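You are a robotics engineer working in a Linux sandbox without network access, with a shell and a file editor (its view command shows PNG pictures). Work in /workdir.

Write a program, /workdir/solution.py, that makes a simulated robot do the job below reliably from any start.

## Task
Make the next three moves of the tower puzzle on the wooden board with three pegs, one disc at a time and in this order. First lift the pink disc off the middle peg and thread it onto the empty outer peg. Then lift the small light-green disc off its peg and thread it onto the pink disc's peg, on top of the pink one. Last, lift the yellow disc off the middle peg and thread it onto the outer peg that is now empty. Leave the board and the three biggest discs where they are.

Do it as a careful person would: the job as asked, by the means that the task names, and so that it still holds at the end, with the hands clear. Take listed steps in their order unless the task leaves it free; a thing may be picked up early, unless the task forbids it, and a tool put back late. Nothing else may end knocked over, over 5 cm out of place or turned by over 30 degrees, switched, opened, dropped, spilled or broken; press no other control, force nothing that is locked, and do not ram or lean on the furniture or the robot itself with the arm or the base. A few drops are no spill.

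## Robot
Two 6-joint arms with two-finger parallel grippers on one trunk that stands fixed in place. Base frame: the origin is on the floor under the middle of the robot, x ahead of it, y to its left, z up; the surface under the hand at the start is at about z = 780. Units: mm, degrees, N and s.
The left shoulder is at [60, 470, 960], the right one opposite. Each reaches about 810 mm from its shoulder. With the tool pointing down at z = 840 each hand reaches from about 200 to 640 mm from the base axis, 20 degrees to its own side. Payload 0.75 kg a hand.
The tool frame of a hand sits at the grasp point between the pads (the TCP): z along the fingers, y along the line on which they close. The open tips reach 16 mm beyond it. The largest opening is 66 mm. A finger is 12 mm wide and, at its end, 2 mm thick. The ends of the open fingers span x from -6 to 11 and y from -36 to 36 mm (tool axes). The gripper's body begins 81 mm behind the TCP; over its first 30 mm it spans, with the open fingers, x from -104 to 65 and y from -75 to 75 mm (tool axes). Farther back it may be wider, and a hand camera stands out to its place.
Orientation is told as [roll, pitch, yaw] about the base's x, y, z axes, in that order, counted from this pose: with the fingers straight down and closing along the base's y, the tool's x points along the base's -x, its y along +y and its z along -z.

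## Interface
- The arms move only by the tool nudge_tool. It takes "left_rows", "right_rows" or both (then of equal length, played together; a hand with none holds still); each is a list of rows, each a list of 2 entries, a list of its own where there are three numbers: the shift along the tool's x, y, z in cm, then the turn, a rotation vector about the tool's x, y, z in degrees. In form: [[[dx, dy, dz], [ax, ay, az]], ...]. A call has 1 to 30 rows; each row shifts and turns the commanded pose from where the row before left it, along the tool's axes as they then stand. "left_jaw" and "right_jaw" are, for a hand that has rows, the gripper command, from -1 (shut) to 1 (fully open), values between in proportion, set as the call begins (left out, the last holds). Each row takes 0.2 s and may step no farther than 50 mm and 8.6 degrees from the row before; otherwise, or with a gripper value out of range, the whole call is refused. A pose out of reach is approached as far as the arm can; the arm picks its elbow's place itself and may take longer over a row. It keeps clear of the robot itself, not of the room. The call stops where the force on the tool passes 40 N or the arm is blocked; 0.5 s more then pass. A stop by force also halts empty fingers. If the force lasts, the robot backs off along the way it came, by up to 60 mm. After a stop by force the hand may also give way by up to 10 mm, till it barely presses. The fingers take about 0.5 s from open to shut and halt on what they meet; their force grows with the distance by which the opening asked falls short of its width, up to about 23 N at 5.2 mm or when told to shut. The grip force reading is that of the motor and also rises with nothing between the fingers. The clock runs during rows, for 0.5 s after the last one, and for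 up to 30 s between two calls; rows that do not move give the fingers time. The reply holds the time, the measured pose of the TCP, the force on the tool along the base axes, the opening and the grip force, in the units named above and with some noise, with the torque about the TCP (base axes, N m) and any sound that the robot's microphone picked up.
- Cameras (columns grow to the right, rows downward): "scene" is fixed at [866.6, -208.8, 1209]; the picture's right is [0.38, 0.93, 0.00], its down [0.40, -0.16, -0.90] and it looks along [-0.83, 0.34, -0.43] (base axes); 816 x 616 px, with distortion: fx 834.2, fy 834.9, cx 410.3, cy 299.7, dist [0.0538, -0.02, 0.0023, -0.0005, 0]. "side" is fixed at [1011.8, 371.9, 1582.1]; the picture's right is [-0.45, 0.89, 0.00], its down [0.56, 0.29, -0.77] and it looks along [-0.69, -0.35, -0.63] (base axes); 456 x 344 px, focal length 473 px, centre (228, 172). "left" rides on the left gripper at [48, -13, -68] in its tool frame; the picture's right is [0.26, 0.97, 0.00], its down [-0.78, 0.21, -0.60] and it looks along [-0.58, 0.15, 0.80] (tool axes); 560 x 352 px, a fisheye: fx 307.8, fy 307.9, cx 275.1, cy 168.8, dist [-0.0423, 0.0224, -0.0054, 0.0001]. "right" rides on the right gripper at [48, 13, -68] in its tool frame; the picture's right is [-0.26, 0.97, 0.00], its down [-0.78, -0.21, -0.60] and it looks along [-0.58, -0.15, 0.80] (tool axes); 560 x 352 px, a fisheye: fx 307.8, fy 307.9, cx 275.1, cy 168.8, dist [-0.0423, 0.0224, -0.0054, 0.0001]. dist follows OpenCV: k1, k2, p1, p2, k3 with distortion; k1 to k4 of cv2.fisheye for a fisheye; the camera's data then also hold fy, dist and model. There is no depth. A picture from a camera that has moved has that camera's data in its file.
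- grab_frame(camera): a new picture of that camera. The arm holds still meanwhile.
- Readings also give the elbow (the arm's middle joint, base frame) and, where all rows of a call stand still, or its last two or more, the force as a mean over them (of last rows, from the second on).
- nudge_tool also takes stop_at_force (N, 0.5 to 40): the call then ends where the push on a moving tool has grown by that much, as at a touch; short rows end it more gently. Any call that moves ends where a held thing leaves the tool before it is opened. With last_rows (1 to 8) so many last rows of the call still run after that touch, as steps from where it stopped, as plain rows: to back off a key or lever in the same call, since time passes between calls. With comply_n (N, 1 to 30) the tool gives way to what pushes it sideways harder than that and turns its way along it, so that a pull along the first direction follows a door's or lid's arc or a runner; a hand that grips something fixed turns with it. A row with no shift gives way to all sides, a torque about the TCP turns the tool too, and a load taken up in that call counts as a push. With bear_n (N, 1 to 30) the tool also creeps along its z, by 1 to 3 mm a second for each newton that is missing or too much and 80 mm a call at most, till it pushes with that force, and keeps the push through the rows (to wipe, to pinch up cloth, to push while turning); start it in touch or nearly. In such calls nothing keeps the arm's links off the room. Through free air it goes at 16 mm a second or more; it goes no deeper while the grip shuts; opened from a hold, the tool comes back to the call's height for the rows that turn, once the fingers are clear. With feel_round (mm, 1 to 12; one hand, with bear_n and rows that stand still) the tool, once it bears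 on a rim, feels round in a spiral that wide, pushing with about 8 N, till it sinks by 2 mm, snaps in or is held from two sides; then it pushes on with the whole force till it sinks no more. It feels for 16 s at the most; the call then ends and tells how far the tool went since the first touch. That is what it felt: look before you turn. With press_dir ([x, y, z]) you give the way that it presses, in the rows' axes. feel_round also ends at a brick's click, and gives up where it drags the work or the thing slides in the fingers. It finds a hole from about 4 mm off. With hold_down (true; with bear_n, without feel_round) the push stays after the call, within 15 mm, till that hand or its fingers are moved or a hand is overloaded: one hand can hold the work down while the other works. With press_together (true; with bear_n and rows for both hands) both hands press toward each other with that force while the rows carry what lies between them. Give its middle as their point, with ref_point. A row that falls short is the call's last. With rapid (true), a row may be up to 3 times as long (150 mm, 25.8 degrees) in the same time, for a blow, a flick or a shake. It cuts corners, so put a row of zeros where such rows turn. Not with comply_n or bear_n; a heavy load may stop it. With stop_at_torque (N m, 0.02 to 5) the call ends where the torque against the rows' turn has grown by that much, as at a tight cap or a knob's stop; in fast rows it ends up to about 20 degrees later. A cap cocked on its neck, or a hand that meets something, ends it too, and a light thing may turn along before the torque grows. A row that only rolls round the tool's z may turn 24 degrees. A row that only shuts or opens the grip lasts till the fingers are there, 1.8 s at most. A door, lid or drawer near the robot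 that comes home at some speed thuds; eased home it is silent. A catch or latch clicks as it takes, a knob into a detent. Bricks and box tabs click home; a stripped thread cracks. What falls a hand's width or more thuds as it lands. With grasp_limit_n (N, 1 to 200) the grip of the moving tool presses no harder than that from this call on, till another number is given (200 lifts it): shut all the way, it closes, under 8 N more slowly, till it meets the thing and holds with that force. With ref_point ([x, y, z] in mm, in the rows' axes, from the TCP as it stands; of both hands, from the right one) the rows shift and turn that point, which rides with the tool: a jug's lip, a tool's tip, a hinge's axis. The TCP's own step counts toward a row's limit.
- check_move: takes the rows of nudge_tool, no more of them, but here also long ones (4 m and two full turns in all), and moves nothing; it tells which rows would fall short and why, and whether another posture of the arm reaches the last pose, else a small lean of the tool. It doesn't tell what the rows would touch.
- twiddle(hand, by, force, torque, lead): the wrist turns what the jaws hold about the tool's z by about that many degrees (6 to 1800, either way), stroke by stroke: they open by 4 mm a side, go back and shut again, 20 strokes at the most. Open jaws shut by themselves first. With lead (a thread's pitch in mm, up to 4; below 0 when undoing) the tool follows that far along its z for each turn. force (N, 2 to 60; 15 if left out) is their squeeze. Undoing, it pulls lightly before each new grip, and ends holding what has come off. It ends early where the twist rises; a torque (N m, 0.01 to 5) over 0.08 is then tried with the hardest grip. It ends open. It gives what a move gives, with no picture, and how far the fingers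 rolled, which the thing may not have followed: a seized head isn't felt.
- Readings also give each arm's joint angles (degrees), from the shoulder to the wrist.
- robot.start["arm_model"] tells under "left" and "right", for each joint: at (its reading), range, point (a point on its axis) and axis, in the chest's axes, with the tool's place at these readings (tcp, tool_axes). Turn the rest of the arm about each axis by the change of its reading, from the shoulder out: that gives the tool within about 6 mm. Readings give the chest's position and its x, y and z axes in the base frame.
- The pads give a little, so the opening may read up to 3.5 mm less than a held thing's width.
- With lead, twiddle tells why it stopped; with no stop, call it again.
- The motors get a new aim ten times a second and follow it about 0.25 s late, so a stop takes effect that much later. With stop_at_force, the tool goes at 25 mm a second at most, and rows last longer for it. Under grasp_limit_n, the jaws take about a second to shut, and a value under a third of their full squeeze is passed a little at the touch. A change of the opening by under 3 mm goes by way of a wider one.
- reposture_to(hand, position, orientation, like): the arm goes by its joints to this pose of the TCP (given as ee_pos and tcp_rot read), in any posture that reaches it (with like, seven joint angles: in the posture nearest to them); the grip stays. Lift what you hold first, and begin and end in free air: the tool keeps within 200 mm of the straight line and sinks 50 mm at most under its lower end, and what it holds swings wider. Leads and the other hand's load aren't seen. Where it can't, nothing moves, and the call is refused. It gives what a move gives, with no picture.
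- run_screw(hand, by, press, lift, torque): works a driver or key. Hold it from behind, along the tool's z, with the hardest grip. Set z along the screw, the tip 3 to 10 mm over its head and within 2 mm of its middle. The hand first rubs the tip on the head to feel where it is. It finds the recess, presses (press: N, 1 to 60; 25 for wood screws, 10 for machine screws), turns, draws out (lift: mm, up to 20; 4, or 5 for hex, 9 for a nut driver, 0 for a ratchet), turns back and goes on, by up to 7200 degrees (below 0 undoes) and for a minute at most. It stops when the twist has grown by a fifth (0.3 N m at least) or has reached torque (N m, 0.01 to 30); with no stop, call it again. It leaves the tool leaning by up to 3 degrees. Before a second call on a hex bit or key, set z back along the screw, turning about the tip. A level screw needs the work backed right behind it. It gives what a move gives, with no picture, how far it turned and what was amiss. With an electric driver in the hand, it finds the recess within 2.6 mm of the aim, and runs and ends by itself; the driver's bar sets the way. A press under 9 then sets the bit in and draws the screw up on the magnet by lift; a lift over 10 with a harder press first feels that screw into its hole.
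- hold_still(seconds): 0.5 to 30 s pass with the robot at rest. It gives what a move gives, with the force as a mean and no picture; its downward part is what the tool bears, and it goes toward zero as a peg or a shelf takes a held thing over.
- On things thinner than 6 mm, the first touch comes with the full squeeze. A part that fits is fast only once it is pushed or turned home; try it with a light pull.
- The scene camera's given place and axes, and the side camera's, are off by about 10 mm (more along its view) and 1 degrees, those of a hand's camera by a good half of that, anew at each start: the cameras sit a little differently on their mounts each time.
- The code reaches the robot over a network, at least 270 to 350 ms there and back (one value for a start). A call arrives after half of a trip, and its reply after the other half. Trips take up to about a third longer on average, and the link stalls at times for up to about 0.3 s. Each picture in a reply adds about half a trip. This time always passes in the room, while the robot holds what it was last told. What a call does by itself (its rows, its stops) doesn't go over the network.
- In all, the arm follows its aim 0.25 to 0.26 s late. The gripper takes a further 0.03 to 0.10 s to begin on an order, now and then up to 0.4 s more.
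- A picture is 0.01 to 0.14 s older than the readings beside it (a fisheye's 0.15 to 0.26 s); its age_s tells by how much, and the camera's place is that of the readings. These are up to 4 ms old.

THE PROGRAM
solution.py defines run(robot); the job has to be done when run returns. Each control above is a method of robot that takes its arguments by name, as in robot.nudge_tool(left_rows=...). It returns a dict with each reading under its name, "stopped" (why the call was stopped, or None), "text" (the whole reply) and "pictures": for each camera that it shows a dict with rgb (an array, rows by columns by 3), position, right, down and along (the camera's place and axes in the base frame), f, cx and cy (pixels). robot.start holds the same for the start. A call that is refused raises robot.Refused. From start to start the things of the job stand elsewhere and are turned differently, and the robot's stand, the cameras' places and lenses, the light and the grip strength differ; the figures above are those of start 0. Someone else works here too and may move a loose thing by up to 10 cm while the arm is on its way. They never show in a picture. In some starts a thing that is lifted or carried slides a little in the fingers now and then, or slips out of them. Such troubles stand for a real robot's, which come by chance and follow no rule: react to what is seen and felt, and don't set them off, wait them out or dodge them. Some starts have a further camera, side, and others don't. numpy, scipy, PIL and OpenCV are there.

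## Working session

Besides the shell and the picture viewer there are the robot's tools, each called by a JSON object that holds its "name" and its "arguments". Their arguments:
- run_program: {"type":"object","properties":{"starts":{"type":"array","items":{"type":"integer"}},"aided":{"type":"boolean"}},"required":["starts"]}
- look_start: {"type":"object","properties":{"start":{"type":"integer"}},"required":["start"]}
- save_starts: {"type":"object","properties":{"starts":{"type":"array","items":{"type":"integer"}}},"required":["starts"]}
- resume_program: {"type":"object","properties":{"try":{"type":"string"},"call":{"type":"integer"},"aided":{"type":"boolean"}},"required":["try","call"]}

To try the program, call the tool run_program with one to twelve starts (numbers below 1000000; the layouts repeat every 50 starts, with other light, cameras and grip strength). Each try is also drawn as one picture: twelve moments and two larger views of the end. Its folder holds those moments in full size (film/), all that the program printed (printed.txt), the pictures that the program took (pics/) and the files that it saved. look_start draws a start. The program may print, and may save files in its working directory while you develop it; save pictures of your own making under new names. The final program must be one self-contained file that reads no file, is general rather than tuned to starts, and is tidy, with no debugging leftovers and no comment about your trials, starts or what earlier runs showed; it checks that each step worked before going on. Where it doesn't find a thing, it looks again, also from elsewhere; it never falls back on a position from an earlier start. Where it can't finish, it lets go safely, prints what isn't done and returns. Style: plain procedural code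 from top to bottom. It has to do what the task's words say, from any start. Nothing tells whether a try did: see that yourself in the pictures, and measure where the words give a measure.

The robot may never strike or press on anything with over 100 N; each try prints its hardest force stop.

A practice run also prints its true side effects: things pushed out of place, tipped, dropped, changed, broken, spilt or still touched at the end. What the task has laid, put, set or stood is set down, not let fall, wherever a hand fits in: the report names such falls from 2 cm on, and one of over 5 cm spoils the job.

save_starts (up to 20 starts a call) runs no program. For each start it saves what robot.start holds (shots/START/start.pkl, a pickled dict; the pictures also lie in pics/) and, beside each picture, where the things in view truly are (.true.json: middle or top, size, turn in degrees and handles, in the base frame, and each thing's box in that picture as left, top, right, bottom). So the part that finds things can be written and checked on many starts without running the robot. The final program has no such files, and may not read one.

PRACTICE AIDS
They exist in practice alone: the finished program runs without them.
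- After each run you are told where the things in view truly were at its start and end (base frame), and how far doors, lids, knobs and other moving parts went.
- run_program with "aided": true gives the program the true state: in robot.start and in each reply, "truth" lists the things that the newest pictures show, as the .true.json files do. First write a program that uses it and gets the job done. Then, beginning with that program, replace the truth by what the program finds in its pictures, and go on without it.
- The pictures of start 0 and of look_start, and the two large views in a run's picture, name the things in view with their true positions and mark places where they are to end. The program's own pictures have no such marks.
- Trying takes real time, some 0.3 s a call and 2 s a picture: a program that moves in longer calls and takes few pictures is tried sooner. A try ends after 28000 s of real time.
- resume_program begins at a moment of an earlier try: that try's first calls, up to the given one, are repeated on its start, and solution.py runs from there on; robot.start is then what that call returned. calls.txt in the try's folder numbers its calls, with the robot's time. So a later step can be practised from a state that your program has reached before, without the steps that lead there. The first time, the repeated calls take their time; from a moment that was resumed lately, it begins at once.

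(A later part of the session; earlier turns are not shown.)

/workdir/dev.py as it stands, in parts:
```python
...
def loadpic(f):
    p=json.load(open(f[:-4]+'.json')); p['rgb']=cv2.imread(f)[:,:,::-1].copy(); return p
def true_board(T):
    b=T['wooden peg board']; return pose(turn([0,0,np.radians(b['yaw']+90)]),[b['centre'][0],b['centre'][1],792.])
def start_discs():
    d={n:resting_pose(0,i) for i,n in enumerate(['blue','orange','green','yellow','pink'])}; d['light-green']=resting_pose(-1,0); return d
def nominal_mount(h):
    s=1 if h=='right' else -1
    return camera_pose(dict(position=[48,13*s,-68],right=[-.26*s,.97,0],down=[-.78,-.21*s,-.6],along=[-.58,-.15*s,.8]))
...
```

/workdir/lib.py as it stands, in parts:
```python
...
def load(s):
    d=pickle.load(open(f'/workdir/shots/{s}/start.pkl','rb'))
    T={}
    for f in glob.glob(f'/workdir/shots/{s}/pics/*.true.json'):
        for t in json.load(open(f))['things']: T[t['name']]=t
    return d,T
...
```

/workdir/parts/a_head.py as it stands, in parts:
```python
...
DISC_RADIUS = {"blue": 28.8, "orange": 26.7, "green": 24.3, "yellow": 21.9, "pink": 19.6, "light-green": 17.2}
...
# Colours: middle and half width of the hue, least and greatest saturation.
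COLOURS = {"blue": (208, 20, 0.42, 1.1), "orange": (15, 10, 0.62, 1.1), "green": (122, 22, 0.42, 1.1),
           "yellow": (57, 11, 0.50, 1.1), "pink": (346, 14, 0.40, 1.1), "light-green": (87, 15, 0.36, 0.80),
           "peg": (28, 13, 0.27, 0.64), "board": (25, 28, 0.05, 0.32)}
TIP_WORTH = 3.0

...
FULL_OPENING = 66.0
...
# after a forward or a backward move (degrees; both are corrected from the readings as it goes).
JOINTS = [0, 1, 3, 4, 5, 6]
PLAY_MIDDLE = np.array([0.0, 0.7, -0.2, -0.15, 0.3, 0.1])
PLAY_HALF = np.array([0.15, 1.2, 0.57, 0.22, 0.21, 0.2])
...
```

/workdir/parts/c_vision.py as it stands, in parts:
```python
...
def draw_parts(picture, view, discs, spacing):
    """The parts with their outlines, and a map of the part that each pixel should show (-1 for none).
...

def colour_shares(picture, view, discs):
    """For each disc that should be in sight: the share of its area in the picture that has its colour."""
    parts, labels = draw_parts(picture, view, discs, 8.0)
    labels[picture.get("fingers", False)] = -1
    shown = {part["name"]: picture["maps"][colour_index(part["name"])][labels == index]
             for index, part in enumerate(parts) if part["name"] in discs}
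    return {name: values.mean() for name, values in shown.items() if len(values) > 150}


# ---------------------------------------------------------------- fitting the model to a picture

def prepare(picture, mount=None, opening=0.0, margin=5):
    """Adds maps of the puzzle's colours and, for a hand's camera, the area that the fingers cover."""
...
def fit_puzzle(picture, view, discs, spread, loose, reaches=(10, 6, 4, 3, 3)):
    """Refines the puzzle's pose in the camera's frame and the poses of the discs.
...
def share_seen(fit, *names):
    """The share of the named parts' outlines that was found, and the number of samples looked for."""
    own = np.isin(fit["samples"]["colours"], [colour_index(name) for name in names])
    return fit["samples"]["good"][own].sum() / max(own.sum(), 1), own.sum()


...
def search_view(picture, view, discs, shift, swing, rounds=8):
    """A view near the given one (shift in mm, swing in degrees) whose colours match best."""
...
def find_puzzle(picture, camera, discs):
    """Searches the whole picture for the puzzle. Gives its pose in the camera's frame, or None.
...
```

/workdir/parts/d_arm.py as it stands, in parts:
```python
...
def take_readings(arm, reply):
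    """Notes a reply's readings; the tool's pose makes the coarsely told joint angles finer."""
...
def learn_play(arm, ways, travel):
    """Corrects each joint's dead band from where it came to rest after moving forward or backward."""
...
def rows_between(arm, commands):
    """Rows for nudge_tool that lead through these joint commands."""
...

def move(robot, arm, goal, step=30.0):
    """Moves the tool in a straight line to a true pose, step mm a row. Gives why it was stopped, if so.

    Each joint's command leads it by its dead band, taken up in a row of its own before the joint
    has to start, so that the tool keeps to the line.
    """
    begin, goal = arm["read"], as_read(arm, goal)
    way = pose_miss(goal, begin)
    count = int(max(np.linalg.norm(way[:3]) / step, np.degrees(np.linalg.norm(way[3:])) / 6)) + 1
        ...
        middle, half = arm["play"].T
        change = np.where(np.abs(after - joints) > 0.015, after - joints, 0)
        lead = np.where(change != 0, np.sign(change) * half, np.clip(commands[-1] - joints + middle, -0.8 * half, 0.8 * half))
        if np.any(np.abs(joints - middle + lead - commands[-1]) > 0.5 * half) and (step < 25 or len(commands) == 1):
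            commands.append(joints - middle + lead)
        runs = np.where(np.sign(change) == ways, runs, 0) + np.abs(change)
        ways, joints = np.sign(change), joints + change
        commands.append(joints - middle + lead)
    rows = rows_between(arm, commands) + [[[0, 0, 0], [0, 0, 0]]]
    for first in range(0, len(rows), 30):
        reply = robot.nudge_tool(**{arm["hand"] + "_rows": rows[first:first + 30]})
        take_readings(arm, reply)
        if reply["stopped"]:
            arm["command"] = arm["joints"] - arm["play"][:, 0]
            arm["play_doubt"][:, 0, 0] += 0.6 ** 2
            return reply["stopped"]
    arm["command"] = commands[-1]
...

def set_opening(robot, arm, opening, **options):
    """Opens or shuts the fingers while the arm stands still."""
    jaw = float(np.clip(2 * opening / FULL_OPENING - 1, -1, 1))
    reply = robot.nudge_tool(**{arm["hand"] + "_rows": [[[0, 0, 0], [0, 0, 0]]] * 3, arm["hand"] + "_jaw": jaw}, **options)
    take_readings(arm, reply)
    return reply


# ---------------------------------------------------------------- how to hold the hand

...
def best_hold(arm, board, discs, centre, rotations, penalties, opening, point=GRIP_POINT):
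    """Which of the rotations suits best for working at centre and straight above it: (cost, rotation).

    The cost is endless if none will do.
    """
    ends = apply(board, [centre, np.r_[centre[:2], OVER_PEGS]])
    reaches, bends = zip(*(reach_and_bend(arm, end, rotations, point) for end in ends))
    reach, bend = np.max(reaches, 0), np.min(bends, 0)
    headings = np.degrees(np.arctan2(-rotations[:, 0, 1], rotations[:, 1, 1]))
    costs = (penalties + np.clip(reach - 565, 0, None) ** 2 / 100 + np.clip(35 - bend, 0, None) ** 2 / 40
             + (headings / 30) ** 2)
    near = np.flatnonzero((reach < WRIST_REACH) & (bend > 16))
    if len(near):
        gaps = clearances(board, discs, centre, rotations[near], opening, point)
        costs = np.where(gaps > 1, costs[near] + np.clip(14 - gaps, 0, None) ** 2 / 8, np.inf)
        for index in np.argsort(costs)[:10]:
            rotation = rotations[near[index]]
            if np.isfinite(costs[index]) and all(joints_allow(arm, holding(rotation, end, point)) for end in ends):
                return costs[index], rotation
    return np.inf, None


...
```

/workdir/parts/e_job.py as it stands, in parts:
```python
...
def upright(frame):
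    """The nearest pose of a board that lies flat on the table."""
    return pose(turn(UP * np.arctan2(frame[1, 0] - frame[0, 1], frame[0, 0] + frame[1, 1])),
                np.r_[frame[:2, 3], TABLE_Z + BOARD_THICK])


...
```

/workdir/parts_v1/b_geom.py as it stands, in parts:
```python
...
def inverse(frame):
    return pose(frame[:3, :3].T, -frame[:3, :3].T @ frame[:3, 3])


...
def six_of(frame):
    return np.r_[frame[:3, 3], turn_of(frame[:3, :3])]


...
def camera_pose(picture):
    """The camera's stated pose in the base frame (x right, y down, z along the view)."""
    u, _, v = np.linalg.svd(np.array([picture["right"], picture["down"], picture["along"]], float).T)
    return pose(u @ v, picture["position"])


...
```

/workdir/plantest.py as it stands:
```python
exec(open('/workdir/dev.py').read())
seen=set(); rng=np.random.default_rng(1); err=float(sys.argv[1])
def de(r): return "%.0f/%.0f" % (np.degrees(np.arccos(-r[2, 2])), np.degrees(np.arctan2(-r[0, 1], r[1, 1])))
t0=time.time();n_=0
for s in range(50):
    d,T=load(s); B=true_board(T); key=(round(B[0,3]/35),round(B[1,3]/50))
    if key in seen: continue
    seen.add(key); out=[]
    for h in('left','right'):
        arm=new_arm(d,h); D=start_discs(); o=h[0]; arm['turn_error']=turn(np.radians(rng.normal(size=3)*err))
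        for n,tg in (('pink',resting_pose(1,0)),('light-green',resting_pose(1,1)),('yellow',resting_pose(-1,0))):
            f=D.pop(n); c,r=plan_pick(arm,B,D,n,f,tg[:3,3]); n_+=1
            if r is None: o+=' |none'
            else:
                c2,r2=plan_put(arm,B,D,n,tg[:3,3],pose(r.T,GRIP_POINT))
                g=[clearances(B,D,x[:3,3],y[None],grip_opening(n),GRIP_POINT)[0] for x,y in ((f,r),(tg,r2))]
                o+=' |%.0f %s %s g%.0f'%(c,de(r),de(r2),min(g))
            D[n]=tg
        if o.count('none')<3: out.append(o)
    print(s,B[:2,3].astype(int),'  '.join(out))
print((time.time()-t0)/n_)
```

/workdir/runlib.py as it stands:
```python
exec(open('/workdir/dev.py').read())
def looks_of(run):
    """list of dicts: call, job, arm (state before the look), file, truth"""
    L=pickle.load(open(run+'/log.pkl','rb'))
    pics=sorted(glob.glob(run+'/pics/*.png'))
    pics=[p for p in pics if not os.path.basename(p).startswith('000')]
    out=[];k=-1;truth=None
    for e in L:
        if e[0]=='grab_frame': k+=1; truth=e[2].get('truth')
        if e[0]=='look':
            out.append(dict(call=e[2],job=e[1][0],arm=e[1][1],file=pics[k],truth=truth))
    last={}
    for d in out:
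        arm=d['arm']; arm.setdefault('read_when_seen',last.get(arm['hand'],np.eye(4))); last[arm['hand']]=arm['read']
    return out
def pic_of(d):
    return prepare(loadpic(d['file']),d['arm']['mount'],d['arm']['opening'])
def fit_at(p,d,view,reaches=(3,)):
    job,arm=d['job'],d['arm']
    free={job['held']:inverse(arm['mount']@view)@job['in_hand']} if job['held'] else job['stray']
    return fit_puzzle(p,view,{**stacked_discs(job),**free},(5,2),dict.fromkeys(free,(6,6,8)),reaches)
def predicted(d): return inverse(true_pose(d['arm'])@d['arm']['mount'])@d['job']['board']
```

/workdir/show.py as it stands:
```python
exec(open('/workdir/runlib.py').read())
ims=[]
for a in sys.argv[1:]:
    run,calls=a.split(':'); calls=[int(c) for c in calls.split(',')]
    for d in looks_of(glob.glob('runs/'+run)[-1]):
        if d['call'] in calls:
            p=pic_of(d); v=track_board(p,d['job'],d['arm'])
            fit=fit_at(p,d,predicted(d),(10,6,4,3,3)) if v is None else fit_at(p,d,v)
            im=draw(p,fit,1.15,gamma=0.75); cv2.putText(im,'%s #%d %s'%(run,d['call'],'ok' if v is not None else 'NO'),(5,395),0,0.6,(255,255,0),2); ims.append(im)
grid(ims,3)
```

```bash
cd /workdir && cat > t2.py <<'E'
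exec(open('/workdir/runlib.py').read())
rows=[]
def wb(rgb):
    f=rgb.reshape(-1,3).astype(np.float32)+1
    m=(f.max(1)<245)&(f.min(1)>40)&(f.min(1)/f.max(1)>0.75)
    g=np.median(f[m]/f[m].mean(1,keepdims=True),0); return g
def stats(p,view,discs,tag):
    parts,labels=draw_parts(p,view,discs,6.0); labels[p.get('fingers',False)]=-1
    g=wb(p['rgb'])
    for k,sm in enumerate((p['smooth'],p['smooth']/g.astype(np.float32))):
        hsv=cv2.cvtColor(sm/255,cv2.COLOR_RGB2HSV)
        for i,pt in enumerate(parts):
            m=cv2.erode((labels==i).astype(np.uint8),np.ones((3,3)))>0
            if m.sum()>40:
                h=hsv[m]; mid=COLOURS[pt['name']][0]
                rows.append((tag,k,pt['name'],np.median((h[:,0]-mid+180)%360-180+mid),np.median(h[:,1]),np.median(h[:,2])))
    return g
t=time.time(); gs=[]
for s in range(50):
    d,T=load(s); p=prepare(d['pictures']['scene']); D=start_discs()
    B=true_board(T); v=inverse(camera_pose(p))@B
    f=fit_puzzle(p,search_view(p,v,D,8.,2.),D,(20,5),{})
    if share_seen(f,'peg')[0]>0.6: gs.append(stats(p,f['view'],f['discs'],'scene'))
for d in pickle.load(open('refs.pkl','rb'))[::2]:
    if 'start3/' in d['file']: continue
    p=pic_of(d); f=fit_at(p,d,d['ref']); g=stats(p,f['view'],f['discs'],'hand')
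print(len(gs),np.std(gs,0),np.mean(gs,0))
for tag in ('scene','hand'):
  for n in COLOURS:
    o=''
    for k in (0,1):
        a=np.array([r[3:] for r in rows if r[:3]==(tag,k,n)])
        o+=' | h%s s%s'%(np.percentile(a[:,0],[2,10,50,90,98]).round(0),np.percentile(a[:,1],[2,10,50,90,98]).round(2))
    print(tag,n.ljust(11),len(a),o)
E
python3 t2.py
```

```text
50 [0.03 0.01 0.04] [1.02 1.01 0.97]
scene blue        50  | h[205. 206. 209. 210. 212.] s[0.53 0.57 0.64 0.68 0.71] | h[207. 209. 210. 211. 211.] s[0.61 0.62 0.65 0.69 0.71]
scene orange      50  | h[13. 15. 15. 16. 18.] s[0.72 0.75 0.79 0.82 0.83] | h[13. 14. 15. 17. 18.] s[0.73 0.75 0.77 0.8  0.82]
scene green       50  | h[ 99. 101. 108. 112. 116.] s[0.5  0.57 0.63 0.66 0.68] | h[107. 108. 109. 111. 112.] s[0.51 0.58 0.61 0.66 0.68]
scene yellow      50  | h[50. 52. 55. 58. 62.] s[0.71 0.74 0.79 0.82 0.83] | h[55. 55. 56. 56. 57.] s[0.69 0.75 0.78 0.8  0.81]
scene pink        50  | h[349. 350. 353. 356. 357.] s[0.58 0.6  0.62 0.66 0.66] | h[350. 350. 351. 352. 352.] s[0.55 0.6  0.62 0.64 0.64]
scene light-green 50  | h[75. 78. 83. 89. 96.] s[0.41 0.44 0.47 0.5  0.51] | h[83. 84. 86. 87. 88.] s[0.43 0.44 0.45 0.46 0.47]
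scene peg         150  | h[27. 28. 30. 33. 37.] s[0.31 0.37 0.43 0.5  0.53] | h[28. 29. 30. 31. 33.] s[0.34 0.37 0.4  0.44 0.45]
scene board       50  | h[21. 27. 32. 39. 61.] s[0.06 0.1  0.16 0.24 0.26] | h[24. 25. 28. 30. 32.] s[0.09 0.1  0.12 0.14 0.17]
hand blue        43  | h[205. 206. 207. 209. 211.] s[0.5  0.55 0.65 0.7  0.72] | h[210. 210. 211. 212. 214.] s[0.54 0.59 0.68 0.72 0.74]
hand orange      53  | h[13. 15. 17. 18. 18.] s[0.65 0.73 0.81 0.84 0.85] | h[11. 13. 16. 17. 17.] s[0.62 0.71 0.79 0.83 0.83]
hand green       60  | h[103. 105. 108. 110. 110.] s[0.6  0.61 0.66 0.7  0.71] | h[107. 108. 110. 112. 113.] s[0.56 0.59 0.64 0.67 0.69]
hand yellow      73  | h[53. 54. 56. 57. 57.] s[0.69 0.77 0.81 0.84 0.85] | h[54. 55. 56. 56. 57.] s[0.68 0.75 0.8  0.83 0.83]
hand pink        64  | h[352. 352. 354. 357. 358.] s[0.54 0.58 0.63 0.64 0.66] | h[350. 350. 351. 353. 354.] s[0.54 0.57 0.63 0.65 0.65]
hand light-green 64  | h[77. 81. 84. 86. 87.] s[0.45 0.47 0.49 0.53 0.53] | h[83. 84. 86. 88. 89.] s[0.41 0.43 0.46 0.49 0.49]
hand peg         315  | h[30. 31. 33. 35. 35.] s[0.38 0.41 0.44 0.48 0.51] | h[27. 29. 30. 31. 34.] s[0.35 0.37 0.4  0.43 0.47]
hand board       78  | h[25. 29. 32. 38. 39.] s[0.16 0.17 0.19 0.25 0.25] | h[12. 16. 23. 26. 29.] s[0.11 0.12 0.14 0.16 0.18]
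```

```bash
cd /workdir && cat > solution.py <<'E'
def run(robot):
    def show(r):
        print(r["stopped"], r["right_ee_pos"], r["right_tcp_rot"], r["right_joint angles"],
              [l for l in r["text"].split("\n") if not l.startswith(("clock", "left", "right", "chest", "taken"))])
    Z = [[[0, 0, 0], [0, 0, 0]]]
    show(robot.nudge_tool(right_rows=[[[-4, 0, 0], [0, 0, 0]]] * 12 + Z))
    show(robot.nudge_tool(right_rows=[[[4, 0, 0], [0, 0, 0]]] * 2 + Z))
    show(robot.nudge_tool(right_rows=[[[4, 0, 0], [0, 0, 0]]] * 4 + Z))
    show(robot.nudge_tool(right_rows=[[[4, 0, 0], [0, 0, 0]]] * 12 + Z))
    show(robot.nudge_tool(right_rows=[[[-4, 0, 0], [0, 0, 0]]] * 2 + Z))
    show(robot.nudge_tool(right_rows=[[[-4, 0, 0], [0, 0, 0]]] * 3 + Z))
    show(robot.nudge_tool(right_rows=[[[0, 4, 0], [0, 0, 0]]] * 7 + Z))
    show(robot.nudge_tool(right_rows=[[[0, -4, 0], [0, 0, 0]]] * 3 + Z))
E
```

```text
(no output)
```

{"name": "run_program", "arguments": {"starts": [0], "aided": true}}

```text
start 0: the program ran to its end; ended at 16 s after 8 calls; force stops 0; side effects: none; picture: runs/007_start0/film.png
truly, at the start (base frame, mm): pink disc middle [421.0, 12.0, 861.0], turned -22.0 degrees; left peg top [424.0, 80.0, 792.0], turned -92.0 degrees; small green disc middle [418.0, -56.0, 800.0], turned -90.0 degrees; yellow disc middle [422.0, 11.0, 846.0], turned -39.0 degrees; right peg top [418.0, -56.0, 792.0], turned -92.0 degrees; large green disc middle [421.0, 12.0, 831.0], turned -56.0 degrees; orange disc middle [422.0, 12.0, 815.0], turned -73.0 degrees; blue disc middle [421.0, 11.0, 800.0], turned -90.0 degrees; wooden peg board middle [421.0, 12.0, 852.0], turned -92.0 degrees; terminal cover middle [553.0, 317.0, 816.0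], turned to -0.0 degrees (shut 0.0, open 85.0); mains cord middle [673.0, -21.0, 783.0]; power unit middle [623.0, 364.0, 818.0], turned -90.0 degrees
truly, at the end (base frame, mm): pink disc middle [421.0, 12.0, 861.0], turned -22.0 degrees; left peg top [424.0, 80.0, 792.0], turned -92.0 degrees; small green disc middle [418.0, -56.0, 800.0], turned -90.0 degrees; yellow disc middle [422.0, 11.0, 846.0], turned -39.0 degrees; right peg top [418.0, -56.0, 792.0], turned -92.0 degrees; large green disc middle [421.0, 12.0, 831.0], turned -56.0 degrees; orange disc middle [422.0, 12.0, 815.0], turned -73.0 degrees; blue disc middle [421.0, 11.0, 800.0], turned -90.0 degrees; wooden peg board middle [421.0, 12.0, 852.0], turned -92.0 degrees; terminal cover middle [553.0, 317.0, 816.0], turned to -0.0 degrees (shut 0.0, open 85.0); power unit middle [623.0, 364.0, 818.0], turned -90.0 degrees
truly, parts that move: terminal cover turns from 0 (shut) to 85 (open) degrees: -0 at the start, -0 to -0 on the way, -0 at the end
None [455.7, -107.3, 1037.0] [-0.3, 0.2, 0.0] [42.5, 49.0, 0.0, 16.3, -0.1, 115.1, 42.4] []
None [379.7, -106.8, 1023.3] [-1.6, 1.2, 0.1] [48.7, 27.6, 0.0, 57.6, -0.1, 96.7, 48.5] []
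None [218.4, -107.3, 1027.4] [-1.6, 0.4, 0.1] [66.5, 8.3, 0.0, 85.8, -0.2, 87.6, 66.4] []
None [-260.7, -111.5, 1031.2] [-0.5, -1.1, 0.1] [132.0, 26.3, 0.0, 58.3, -0.5, 96.5, 131.8] []
None [-185.5, -109.9, 1021.9] [-1.7, -1.8, 0.1] [124.5, 16.9, 0.0, 74.7, -0.5, 90.8, 124.4] []
None [-64.5, -107.7, 1026.7] [-1.7, -1.1, 0.0] [109.2, 6.1, 0.0, 88.8, -0.5, 87.0, 109.2] []
None [-65.5, 53.0, 1033.1] [-0.7, -0.7, 0.1] [103.7, 50.6, 0.0, 14.0, -0.5, 116.2, 103.3] []
None [-62.7, -64.9, 1024.8] [-1.8, -1.1, 0.1] [107.1, 14.1, 0.0, 78.2, -0.5, 89.8, 107.0] []
```

```bash
cd /workdir && cat > t2.py <<'E'
exec(open('/workdir/runlib.py').read())
rows=[]
def wb(rgb):
    f=rgb.reshape(-1,3).astype(np.float32)+1
    m=(f.max(1)<245)&(f.min(1)>40)&(f.min(1)/f.max(1)>0.7)
    g=np.median(f[m]/f[m].mean(1,keepdims=True),0); return g,m.mean()
def stats(p,view,discs,tag,g):
    parts,labels=draw_parts(p,view,discs,6.0); labels[p.get('fingers',False)]=-1
    for k,sm in enumerate((p['smooth'],p['smooth']/g.astype(np.float32))):
        hsv=cv2.cvtColor(sm/255,cv2.COLOR_RGB2HSV)
        for i,pt in enumerate(parts):
            m=cv2.erode((labels==i).astype(np.uint8),np.ones((3,3)))>0
            if m.sum()>40:
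                h=hsv[m]; mid=COLOURS[pt['name']][0]
                rows.append((tag,k,pt['name'],np.median((h[:,0]-mid+180)%360-180+mid),np.median(h[:,1]),np.median(h[:,2])))
gs=[]
for s in range(50):
    d,T=load(s); D=start_discs(); B=true_board(T)
    for h in ('left','right'):
        p=prepare(d['pictures'][h],nominal_mount(h),66,12); g,m=wb(p['rgb']); gs.append(np.r_[g,m])
        v=inverse(camera_pose(p))@B
        f=fit_puzzle(p,search_view(p,search_view(p,v,D,14.,4.),D,6.,3.),D,(20,5),{})
        if f and share_seen(f,'peg')[0]>0.6 and f['samples']['good'].mean()>0.6: stats(p,f['view'],f['discs'],'start',g)
for d in pickle.load(open('refs.pkl','rb'))[::2]:
    if 'start3/' in d['file']: continue
    p=pic_of(d); f=fit_at(p,d,d['ref']); g=wb(loadpic(os.path.dirname(d['file'])+'/000_%s.png'%d['arm']['hand'])['rgb'])[0]; stats(p,f['view'],f['discs'],'hand',g)
print(len(gs),np.std(gs,0),np.mean(gs,0),np.min(gs,0),np.max(gs,0))
for tag in ('start','hand'):
  for n in COLOURS:
    o=''
    for k in (0,1):
        a=np.array([r[3:] for r in rows if r[:3]==(tag,k,n)])
        o+=' | h%s s%s'%(np.percentile(a[:,0],[2,10,50,90,98]).round(0),np.percentile(a[:,1],[2,10,50,90,98]).round(2))
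    print(tag,n.ljust(11),len(a),o)
E
python3 t2.py
```

```text
100 [0.03 0.01 0.03 0.08] [1.02 1.03 0.95 0.74] [0.95 0.99 0.85 0.24] [1.12 1.06 1.03 0.86]
start blue        63  | h[205. 207. 209. 210. 213.] s[0.45 0.57 0.63 0.67 0.68] | h[210. 211. 212. 214. 215.] s[0.5  0.6  0.65 0.68 0.7 ]
start orange      62  | h[14. 15. 16. 18. 19.] s[0.62 0.67 0.75 0.79 0.81] | h[13. 14. 15. 16. 16.] s[0.61 0.65 0.72 0.77 0.79]
start green       60  | h[ 95. 100. 104. 108. 111.] s[0.55 0.6  0.64 0.67 0.68] | h[100. 101. 107. 109. 110.] s[0.51 0.57 0.61 0.63 0.66]
start yellow      56  | h[51. 53. 56. 59. 60.] s[0.63 0.67 0.76 0.79 0.81] | h[53. 54. 55. 57. 58.] s[0.61 0.67 0.75 0.77 0.78]
start pink        59  | h[346. 349. 352. 354. 358.] s[0.46 0.53 0.6  0.62 0.63] | h[346. 347. 349. 350. 351.] s[0.48 0.53 0.59 0.62 0.64]
start light-green 67  | h[76. 78. 84. 88. 90.] s[0.38 0.42 0.45 0.48 0.49] | h[81. 83. 85. 87. 90.] s[0.35 0.39 0.41 0.43 0.44]
start peg         161  | h[27. 29. 31. 35. 39.] s[0.29 0.34 0.4  0.47 0.52] | h[21. 25. 27. 30. 31.] s[0.27 0.33 0.37 0.41 0.44]
start board       80  | h[20. 27. 34. 43. 53.] s[0.04 0.09 0.15 0.22 0.24] | h[-25.   3.  13.  20.  22.] s[0.04 0.06 0.1  0.12 0.13]
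hand blue        43  | h[205. 206. 207. 209. 211.] s[0.5  0.55 0.65 0.7  0.72] | h[211. 212. 212. 214. 215.] s[0.56 0.61 0.68 0.74 0.75]
hand orange      53  | h[13. 15. 17. 18. 18.] s[0.65 0.73 0.81 0.84 0.85] | h[11. 12. 15. 16. 17.] s[0.6  0.71 0.79 0.82 0.83]
hand green       60  | h[103. 105. 108. 110. 110.] s[0.6  0.61 0.66 0.7  0.71] | h[108. 109. 111. 114. 116.] s[0.54 0.57 0.63 0.66 0.67]
hand yellow      73  | h[53. 54. 56. 57. 57.] s[0.69 0.77 0.81 0.84 0.85] | h[52. 54. 55. 58. 59.] s[0.68 0.74 0.79 0.82 0.83]
hand pink        64  | h[352. 352. 354. 357. 358.] s[0.54 0.58 0.63 0.64 0.66] | h[348. 348. 349. 351. 352.] s[0.53 0.58 0.63 0.65 0.66]
hand light-green 64  | h[77. 81. 84. 86. 87.] s[0.45 0.47 0.49 0.53 0.53] | h[83. 83. 87. 92. 93.] s[0.39 0.41 0.44 0.46 0.46]
hand peg         315  | h[30. 31. 33. 35. 35.] s[0.38 0.41 0.44 0.48 0.51] | h[25. 26. 28. 31. 32.] s[0.33 0.34 0.37 0.4  0.45]
hand board       78  | h[25. 29. 32. 38. 39.] s[0.16 0.17 0.19 0.25 0.25] | h[ 3.  5.  8. 17. 20.] s[0.05 0.06 0.11 0.13 0.18]
```

```bash
cd /workdir && python3 - <<'E'
s=open('parts/a_head.py').read()
a=s.index('COLOURS = {'); b=s.index('TIP_WORTH')
s=s[:a]+'''COLOURS = {"blue": (208, 20, 0.42, 1.1), "orange": (15, 10, 0.60, 1.1), "green": (113, 20, 0.48, 1.1),
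           "yellow": (56, 11, 0.52, 1.1), "pink": (351, 15, 0.40, 1.1), "light-green": (83, 18, 0.33, 0.63),
           "peg": (31, 13, 0.27, 0.64), "board": (30, 30, 0.04, 0.32)}
'''+s[b:]
open('parts/a_head.py','w').write(s)
s=open('parts/c_vision.py').read()
a=s.index('def colour_shares'); b=s.index('# ---------------------------------------------------------------- fitting the model')
s=s[:a]+'''def colour_shares(picture, view, discs):
    """For each disc that should be in sight: the share of its area in the picture that has a disc's colour."""
    parts, labels = draw_parts(picture, view, discs, 8.0)
    labels[picture.get("fingers", False)] = -1
    coloured = picture["maps"][:len(DISC_RADIUS)].max(0)
    shown = {part["name"]: coloured[labels == index] for index, part in enumerate(parts) if part["name"] in discs}
    return {name: values.mean() for name, values in shown.items() if len(values) > 150}


'''+s[b:]
open('parts/c_vision.py','w').write(s)
E
python3 mkref.py runs/006_start13 runs/006_start10 runs/006_start30 | cut -c1-170
cat > t3.py <<'E'
exec(open('/workdir/runlib.py').read())
for cam in ('scene','side'):
  bad=[];n=0;E=[];t=time.time()
  for s in range(50):
    d,T=load(s)
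    if cam not in d['pictures']: continue
    n+=1; p=prepare(d['pictures'][cam]); v=find_puzzle(p,camera_pose(p),start_discs())
    if v is None: bad.append((s,'none')); continue
    e=six_of(inverse(true_board(T))@upright(camera_pose(p)@v)); e=np.r_[e[:2],np.degrees(e[5])]
    if abs(e[2])>10 or np.abs(e[:2]).max()>60: bad.append((s,e.round()))
    else: E.append(e)
  print(cam,n,bad,np.std(E,0),np.abs(E).max(0),(time.time()-t)/n)
E
python3 t3.py
```

```text
006_start13 53 [-1.5 67.3 16.9] [-0.3 -0.2 -0. ] 0.0s p0.97 tips 0/0 D1.00 {'green': 0.48}
006_start13 115 [ 1.3 67.9 34.2] [ 0.3  0.1 -0.1] 0.0s p0.97 tips 0/0 D0.91 {'yellow': 0.58}
006_start13 118 [ 0.3 68.4 24.6] [-0.1 -0.2 -0.2] 0.0s p0.96 tips 0/0 D0.87 {'green': 0.54}
006_start10 4 [-90.4 -28.9 182.2] [ -3.7 -24.1   1.1] 0.6s p0.99 tips 8/8 D1.00 {}
006_start10 58 [  7.5  69.  149.4] [5.  1.3 3.3] 0.0s p1.00 tips 8/8 D1.00 {}
006_start10 70 [ -93.8 -118.7  174.3] [-5.4  2.1 -2.5] 0.0s p0.96 tips 4/4 D1.00 {}
006_start10 87 [  1.3 -67.9   8.6] [ 0.3 -0.1  0.2] 0.0s p0.96 tips 0/0 D1.00 {'orange': 0.52}
006_start10 89 [  0.6 -68.9   9.3] [-0.2 -0.2  0.4] 0.0s p0.96 tips 0/0 D1.00 {'orange': 0.56}
006_start10 126 [  4.8  68.4 155.9] [5.6 0.6 3.2] 0.0s p1.00 tips 19/19 D1.00 {}
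runs/006_start10 176 NONE 0.0s
006_start30 5 [-70.   -9.5 179.7] [13.9 -5.9  1.1] 0.0s p1.00 tips 8/8 D1.00 {'blue': 0.49}
006_start30 6 [-69.9  -9.3 179.9] [0.3 0.2 0.2] 0.0s p0.95 tips 8/8 D1.00 {'blue': 0.49}
006_start30 69 [  0.5 -68.8   8.3] [-0.   0.2  0.2] 0.0s p0.93 tips 0/0 D1.00 {'pink': 0.49}
006_start30 70 [  0.7 -68.5   8.4] [0.2 0.4 0.3] 0.0s p0.93 tips 0/0 D1.00 {'pink': 0.5}
006_start30 103 [ 1.4 66.4 23. ] [ 0.   0.3 -0. ] 0.0s p1.00 tips 0/0 D1.00 {'green': 0.53}
006_start30 115 [  1.1   2.  159.3] [0.  4.1 2.4] 0.0s p1.00 tips 21/21 D1.00 {}
006_start30 140 [ -4.3 -62.3 153.6] [-5.6  6.2 -5.2] 0.4s p0.99 tips 9/9 D0.94 {}
006_start30 142 [  0.8 -68.7 138.2] [ 0.6  1.1 -8.7] 0.0s p0.99 tips 0/0 D0.91 {}
006_start30 144 [  0.  -70.7 138. ] [ -0.2  -1.1 -11.7] 0.5s p0.98 tips 0/0 D0.90 {}
006_start30 154 [  0.2 -66.9  44.7] [0.1 0.6 0.2] 0.0s p0.99 tips 6/6 D0.91 {'green': 0.42}
006_start30 165 [ -1.5 -71.8 148.1] [-0.7 -3.7 -4.5] 0.0s p1.00 tips 10/10 D1.00 {}
006_start30 168 [-34.  185.4 180. ] [ 1.  -8.   5.1] 0.0s p0.96 tips 7/7 D1.00 {}
220
scene 50 [] [10.24 10.88  0.82] [23.86 24.08  2.83] 0.9265770959854126
side 50 [(9, 'none'), (13, 'none'), (21, 'none'), (30, 'none'), (36, 'none'), (39, 'none'), (48, array([64., 39.,  8.]))] [12.62 11.23  2.09] [45.01 45.93  8.76] 0.5810024309158325
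```

```bash
cd /workdir && python3 show.py 006_start10:174,176,89 006_start30:142,144,5; grep -n "#17[0-9]" runs/006_start10/printed.txt | cut -c1-200
```

```text
175:  #171 n1 q0.76 p0.95/80 at[  0.1 -68.8   8.5] d[-0.   0.4 -0. ] D1.00 tilt[-0.  -1.8] hand[ 5.  -0.  10.3] w42.2  S(291,92,815)/0 Y(287,-44,801)/2 W(289,24,852)/0-92.0
177:  #174 n1 q0.99 p0.99/159 at[  0.5 -68.9 151.9] d[0.2 0.9 1.4]  Y(287,-45,800)/0
179:  #176 NOBOARD n2 none at[371.8 307.  181.4] d[0. 0. 0.] 
181:  #178 n1 q0.99 p0.99/152 at[-85.4  11.1 172.3] d[ 2.1 -0.3 -1. ] 
```

View /workdir/dbg/z.png

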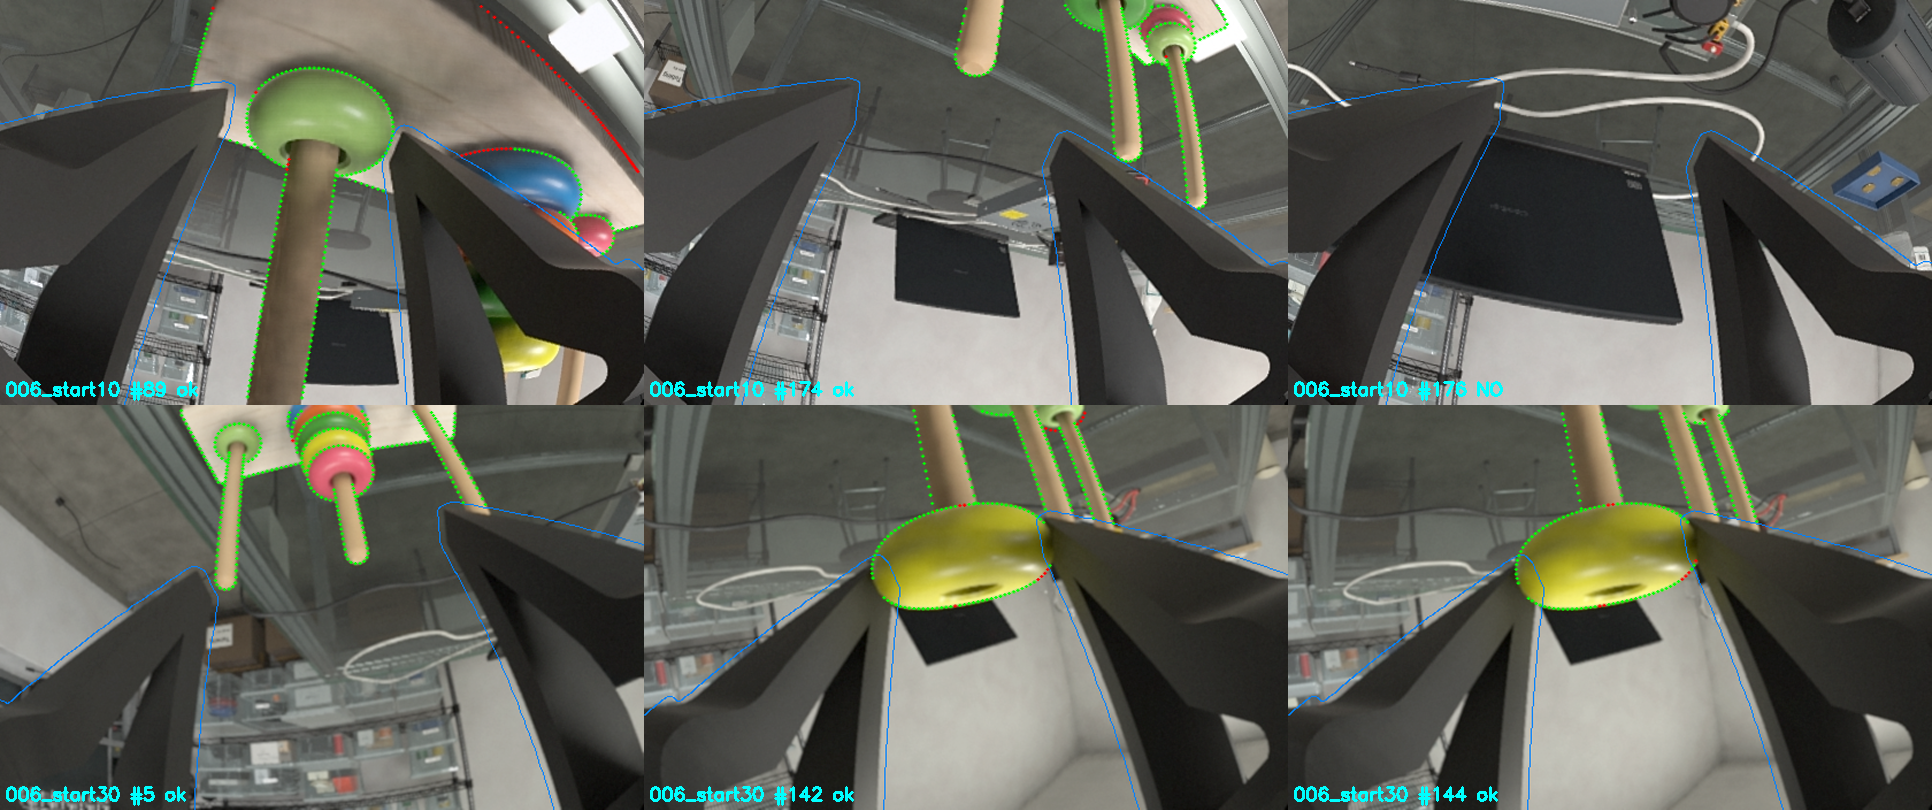

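```bash
cd /workdir && cp -r parts parts_v2 && python3 - <<'E'
s=open('parts/d_arm.py').read()
old=s[s.index('    rows = rows_between(arm, commands) + [[[0, 0, 0], [0, 0, 0]]]'):s.index('def set_opening')]
new='''    rows, stopped = rows_between(arm, commands) + [STILL], None
    for first in range(0, len(rows), 30):
        stopped = stopped or send(robot, arm, rows[first:first + 30])
    if stopped or np.any(np.abs(arm["joints"] - commands[-1] - arm["play"][:, 0]) > 3 + 2 * PLAY_HALF):
        arm["command"] = arm["joints"] - arm["play"][:, 0]
        arm["play_doubt"][:, 0, 0] += 0.6 ** 2
        return stopped or "it fell short"
    arm["command"] = commands[-1]
    learn_play(arm, ways * (runs > 0.1 + 0.1 * PLAY_HALF), np.linalg.norm(way[:3]))
    return None


'''
s=s.replace(old,new)
old=s[s.index('def set_opening'):s.index('# ---------------------------------------------------------------- how to hold')]
new='''def set_opening(robot, arm, opening):
    """Opens or shuts the fingers while the arm stands still."""
    send(robot, arm, [STILL] * 3, **{arm["hand"] + "_jaw": float(np.clip(2 * opening / FULL_OPENING - 1, -1, 1))})


'''
s=s.replace(old,new)
s=s.replace('''def move(robot, arm, goal, step=30.0):''','''def send(robot, arm, rows, **options):
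    """Plays rows on this arm and notes the readings. Gives why it was stopped or refused, if so."""
    try:
        reply = robot.nudge_tool(**{arm["hand"] + "_rows": rows}, **options)
    except robot.Refused as refusal:
        return str(refusal)
    take_readings(arm, reply)
    return reply["stopped"]


def move(robot, arm, goal, step=30.0):''')
s=s.replace('''    The cost is endless if none will do.
    """''','''    The cost is endless if none will do. It grows as the arm stretches, as the wrist straightens, as
    the hand comes near things and as the camera looks along the pegs, which then hide each other.
    """''')
s=s.replace('''    costs = (penalties + np.clip(reach - 565, 0, None) ** 2 / 100 + np.clip(35 - bend, 0, None) ** 2 / 40
             + (headings / 30) ** 2)''','''    off_row = np.degrees(np.arcsin(np.minimum(np.abs(rotations[:, :, 1] @ board[:3, 1]), 1)))
    costs = (penalties + (headings / 30) ** 2 + np.clip(reach - 565, 0, None) ** 2 / 100
             + np.clip(35 - bend, 0, None) ** 2 / 40 + np.clip(32 - off_row, 0, None) ** 2 / 10)''')
open('parts/d_arm.py','w').write(s)
s=open('parts/a_head.py').read()
s=s.replace('''JOINTS = [0, 1, 3, 4, 5, 6]''','''JOINTS = [0, 1, 3, 4, 5, 6]
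STILL = [[0, 0, 0], [0, 0, 0]]''')
open('parts/a_head.py','w').write(s)
E
python3 plantest.py 0 | cut -c1-170
```

```text
0 [421  12] l |3 50/-0 50/-20 g12 |7 55/-0 55/-10 g9 |13 55/-0 55/-0 g5  r |21 55/-0 55/5 g3 |12 55/15 55/5 g7 |4 50/-0 50/15 g10
1 [379  25] l |3 50/-0 50/-20 g12 |3 50/5 50/-10 g11 |8 50/-0 50/10 g8  r |21 55/-0 55/5 g3 |12 50/15 50/10 g6 |3 45/-0 45/20 g10
2 [ 471 -115] l |16 55/-20 55/-20 g10 |none |none  r |2 45/-0 45/-20 g11 |3 50/10 50/-10 g12 |7 50/-0 50/15 g10
3 [258  75] l |15 30/10 30/-20 g6 |14 30/10 30/-20 g6 |19 30/-0 30/20 g6  r |none |none |16 45/-0 45/120 g17
4 [421 -33] l |3 50/-0 50/-20 g12 |20 55/-10 55/-10 g4 |none  r |8 55/-0 55/-5 g8 |4 50/15 50/-5 g11 |4 50/-0 50/15 g10
5 [350  75] l |2 50/-0 50/-20 g12 |1 45/20 45/-15 g14 |2 40/-0 40/25 g11  r |none |26 55/15 55/15 g4 |3 45/5 45/25 g11
6 [421 -78] l |3 50/-15 50/-20 g12 |none |none  r |3 50/-0 50/-20 g12 |2 45/10 45/-15 g12 |4 50/-0 50/15 g10
10 [289  25] l |5 35/-0 35/-25 g11 |8 35/10 35/-20 g7 |12 35/-0 35/15 g7  r |none |16 35/30 35/5 g8 |9 35/-0 35/30 g9
11 [421  75] l |4 50/-0 50/-15 g10 |2 50/15 50/-10 g13 |4 45/-0 45/15 g9  r |none |none |6 50/10 50/20 g10
13 [471 -22] l |4 45/-5 45/-15 g10 |24 55/-10 55/-10 g4 |none  r |16 55/-0 55/-0 g5 |9 55/10 55/-0 g10 |5 50/-0 50/15 g10
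14 [309  75] l |2 45/-0 45/-25 g12 |1 40/20 40/-15 g13 |2 40/-0 40/30 g12  r |none |29 50/35 50/15 g4 |4 40/-0 40/25 g11
17 [421  35] l |4 50/-0 50/-20 g12 |3 50/5 50/-10 g11 |8 50/-0 50/5 g7  r |none |19 55/15 55/15 g4 |4 45/-0 45/20 g10
21 [ 421 -131] l |13 55/-20 55/-20 g10 |none |none  r |1 40/-0 40/-30 g13 |2 50/10 50/-10 g12 |6 50/-0 50/15 g10
24 [353  25] l |2 50/-0 50/-20 g12 |2 50/10 50/-10 g12 |7 50/-0 50/10 g8  r |18 55/-0 55/-0 g5 |9 45/15 45/10 g6 |3 45/-0 45/20 g10
30 [ 471 -186] r |1 40/-5 40/-30 g13 |4 50/5 50/-10 g11 |5 50/-0 50/55 g19
31 [381  75] l |3 50/-0 50/-20 g12 |1 45/20 45/-10 g12 |3 45/-0 45/20 g10  r |none |none |4 50/5 50/20 g10
34 [ 421 -178] r |1 40/-0 40/-30 g13 |3 50/5 50/-10 g11 |5 45/-0 45/55 g17
39 [ 471 -130] l |34 50/-35 50/-20 g1 |none |none  r |1 45/-0 45/-25 g12 |3 50/10 50/-10 g12 |7 50/-0 50/55 g19
41 [471  55] l |5 50/-0 50/-10 g9 |4 50/5 50/-10 g11 |9 50/-0 50/5 g7  r |none |none |6 55/10 55/15 g10
0.13387625050126462
```

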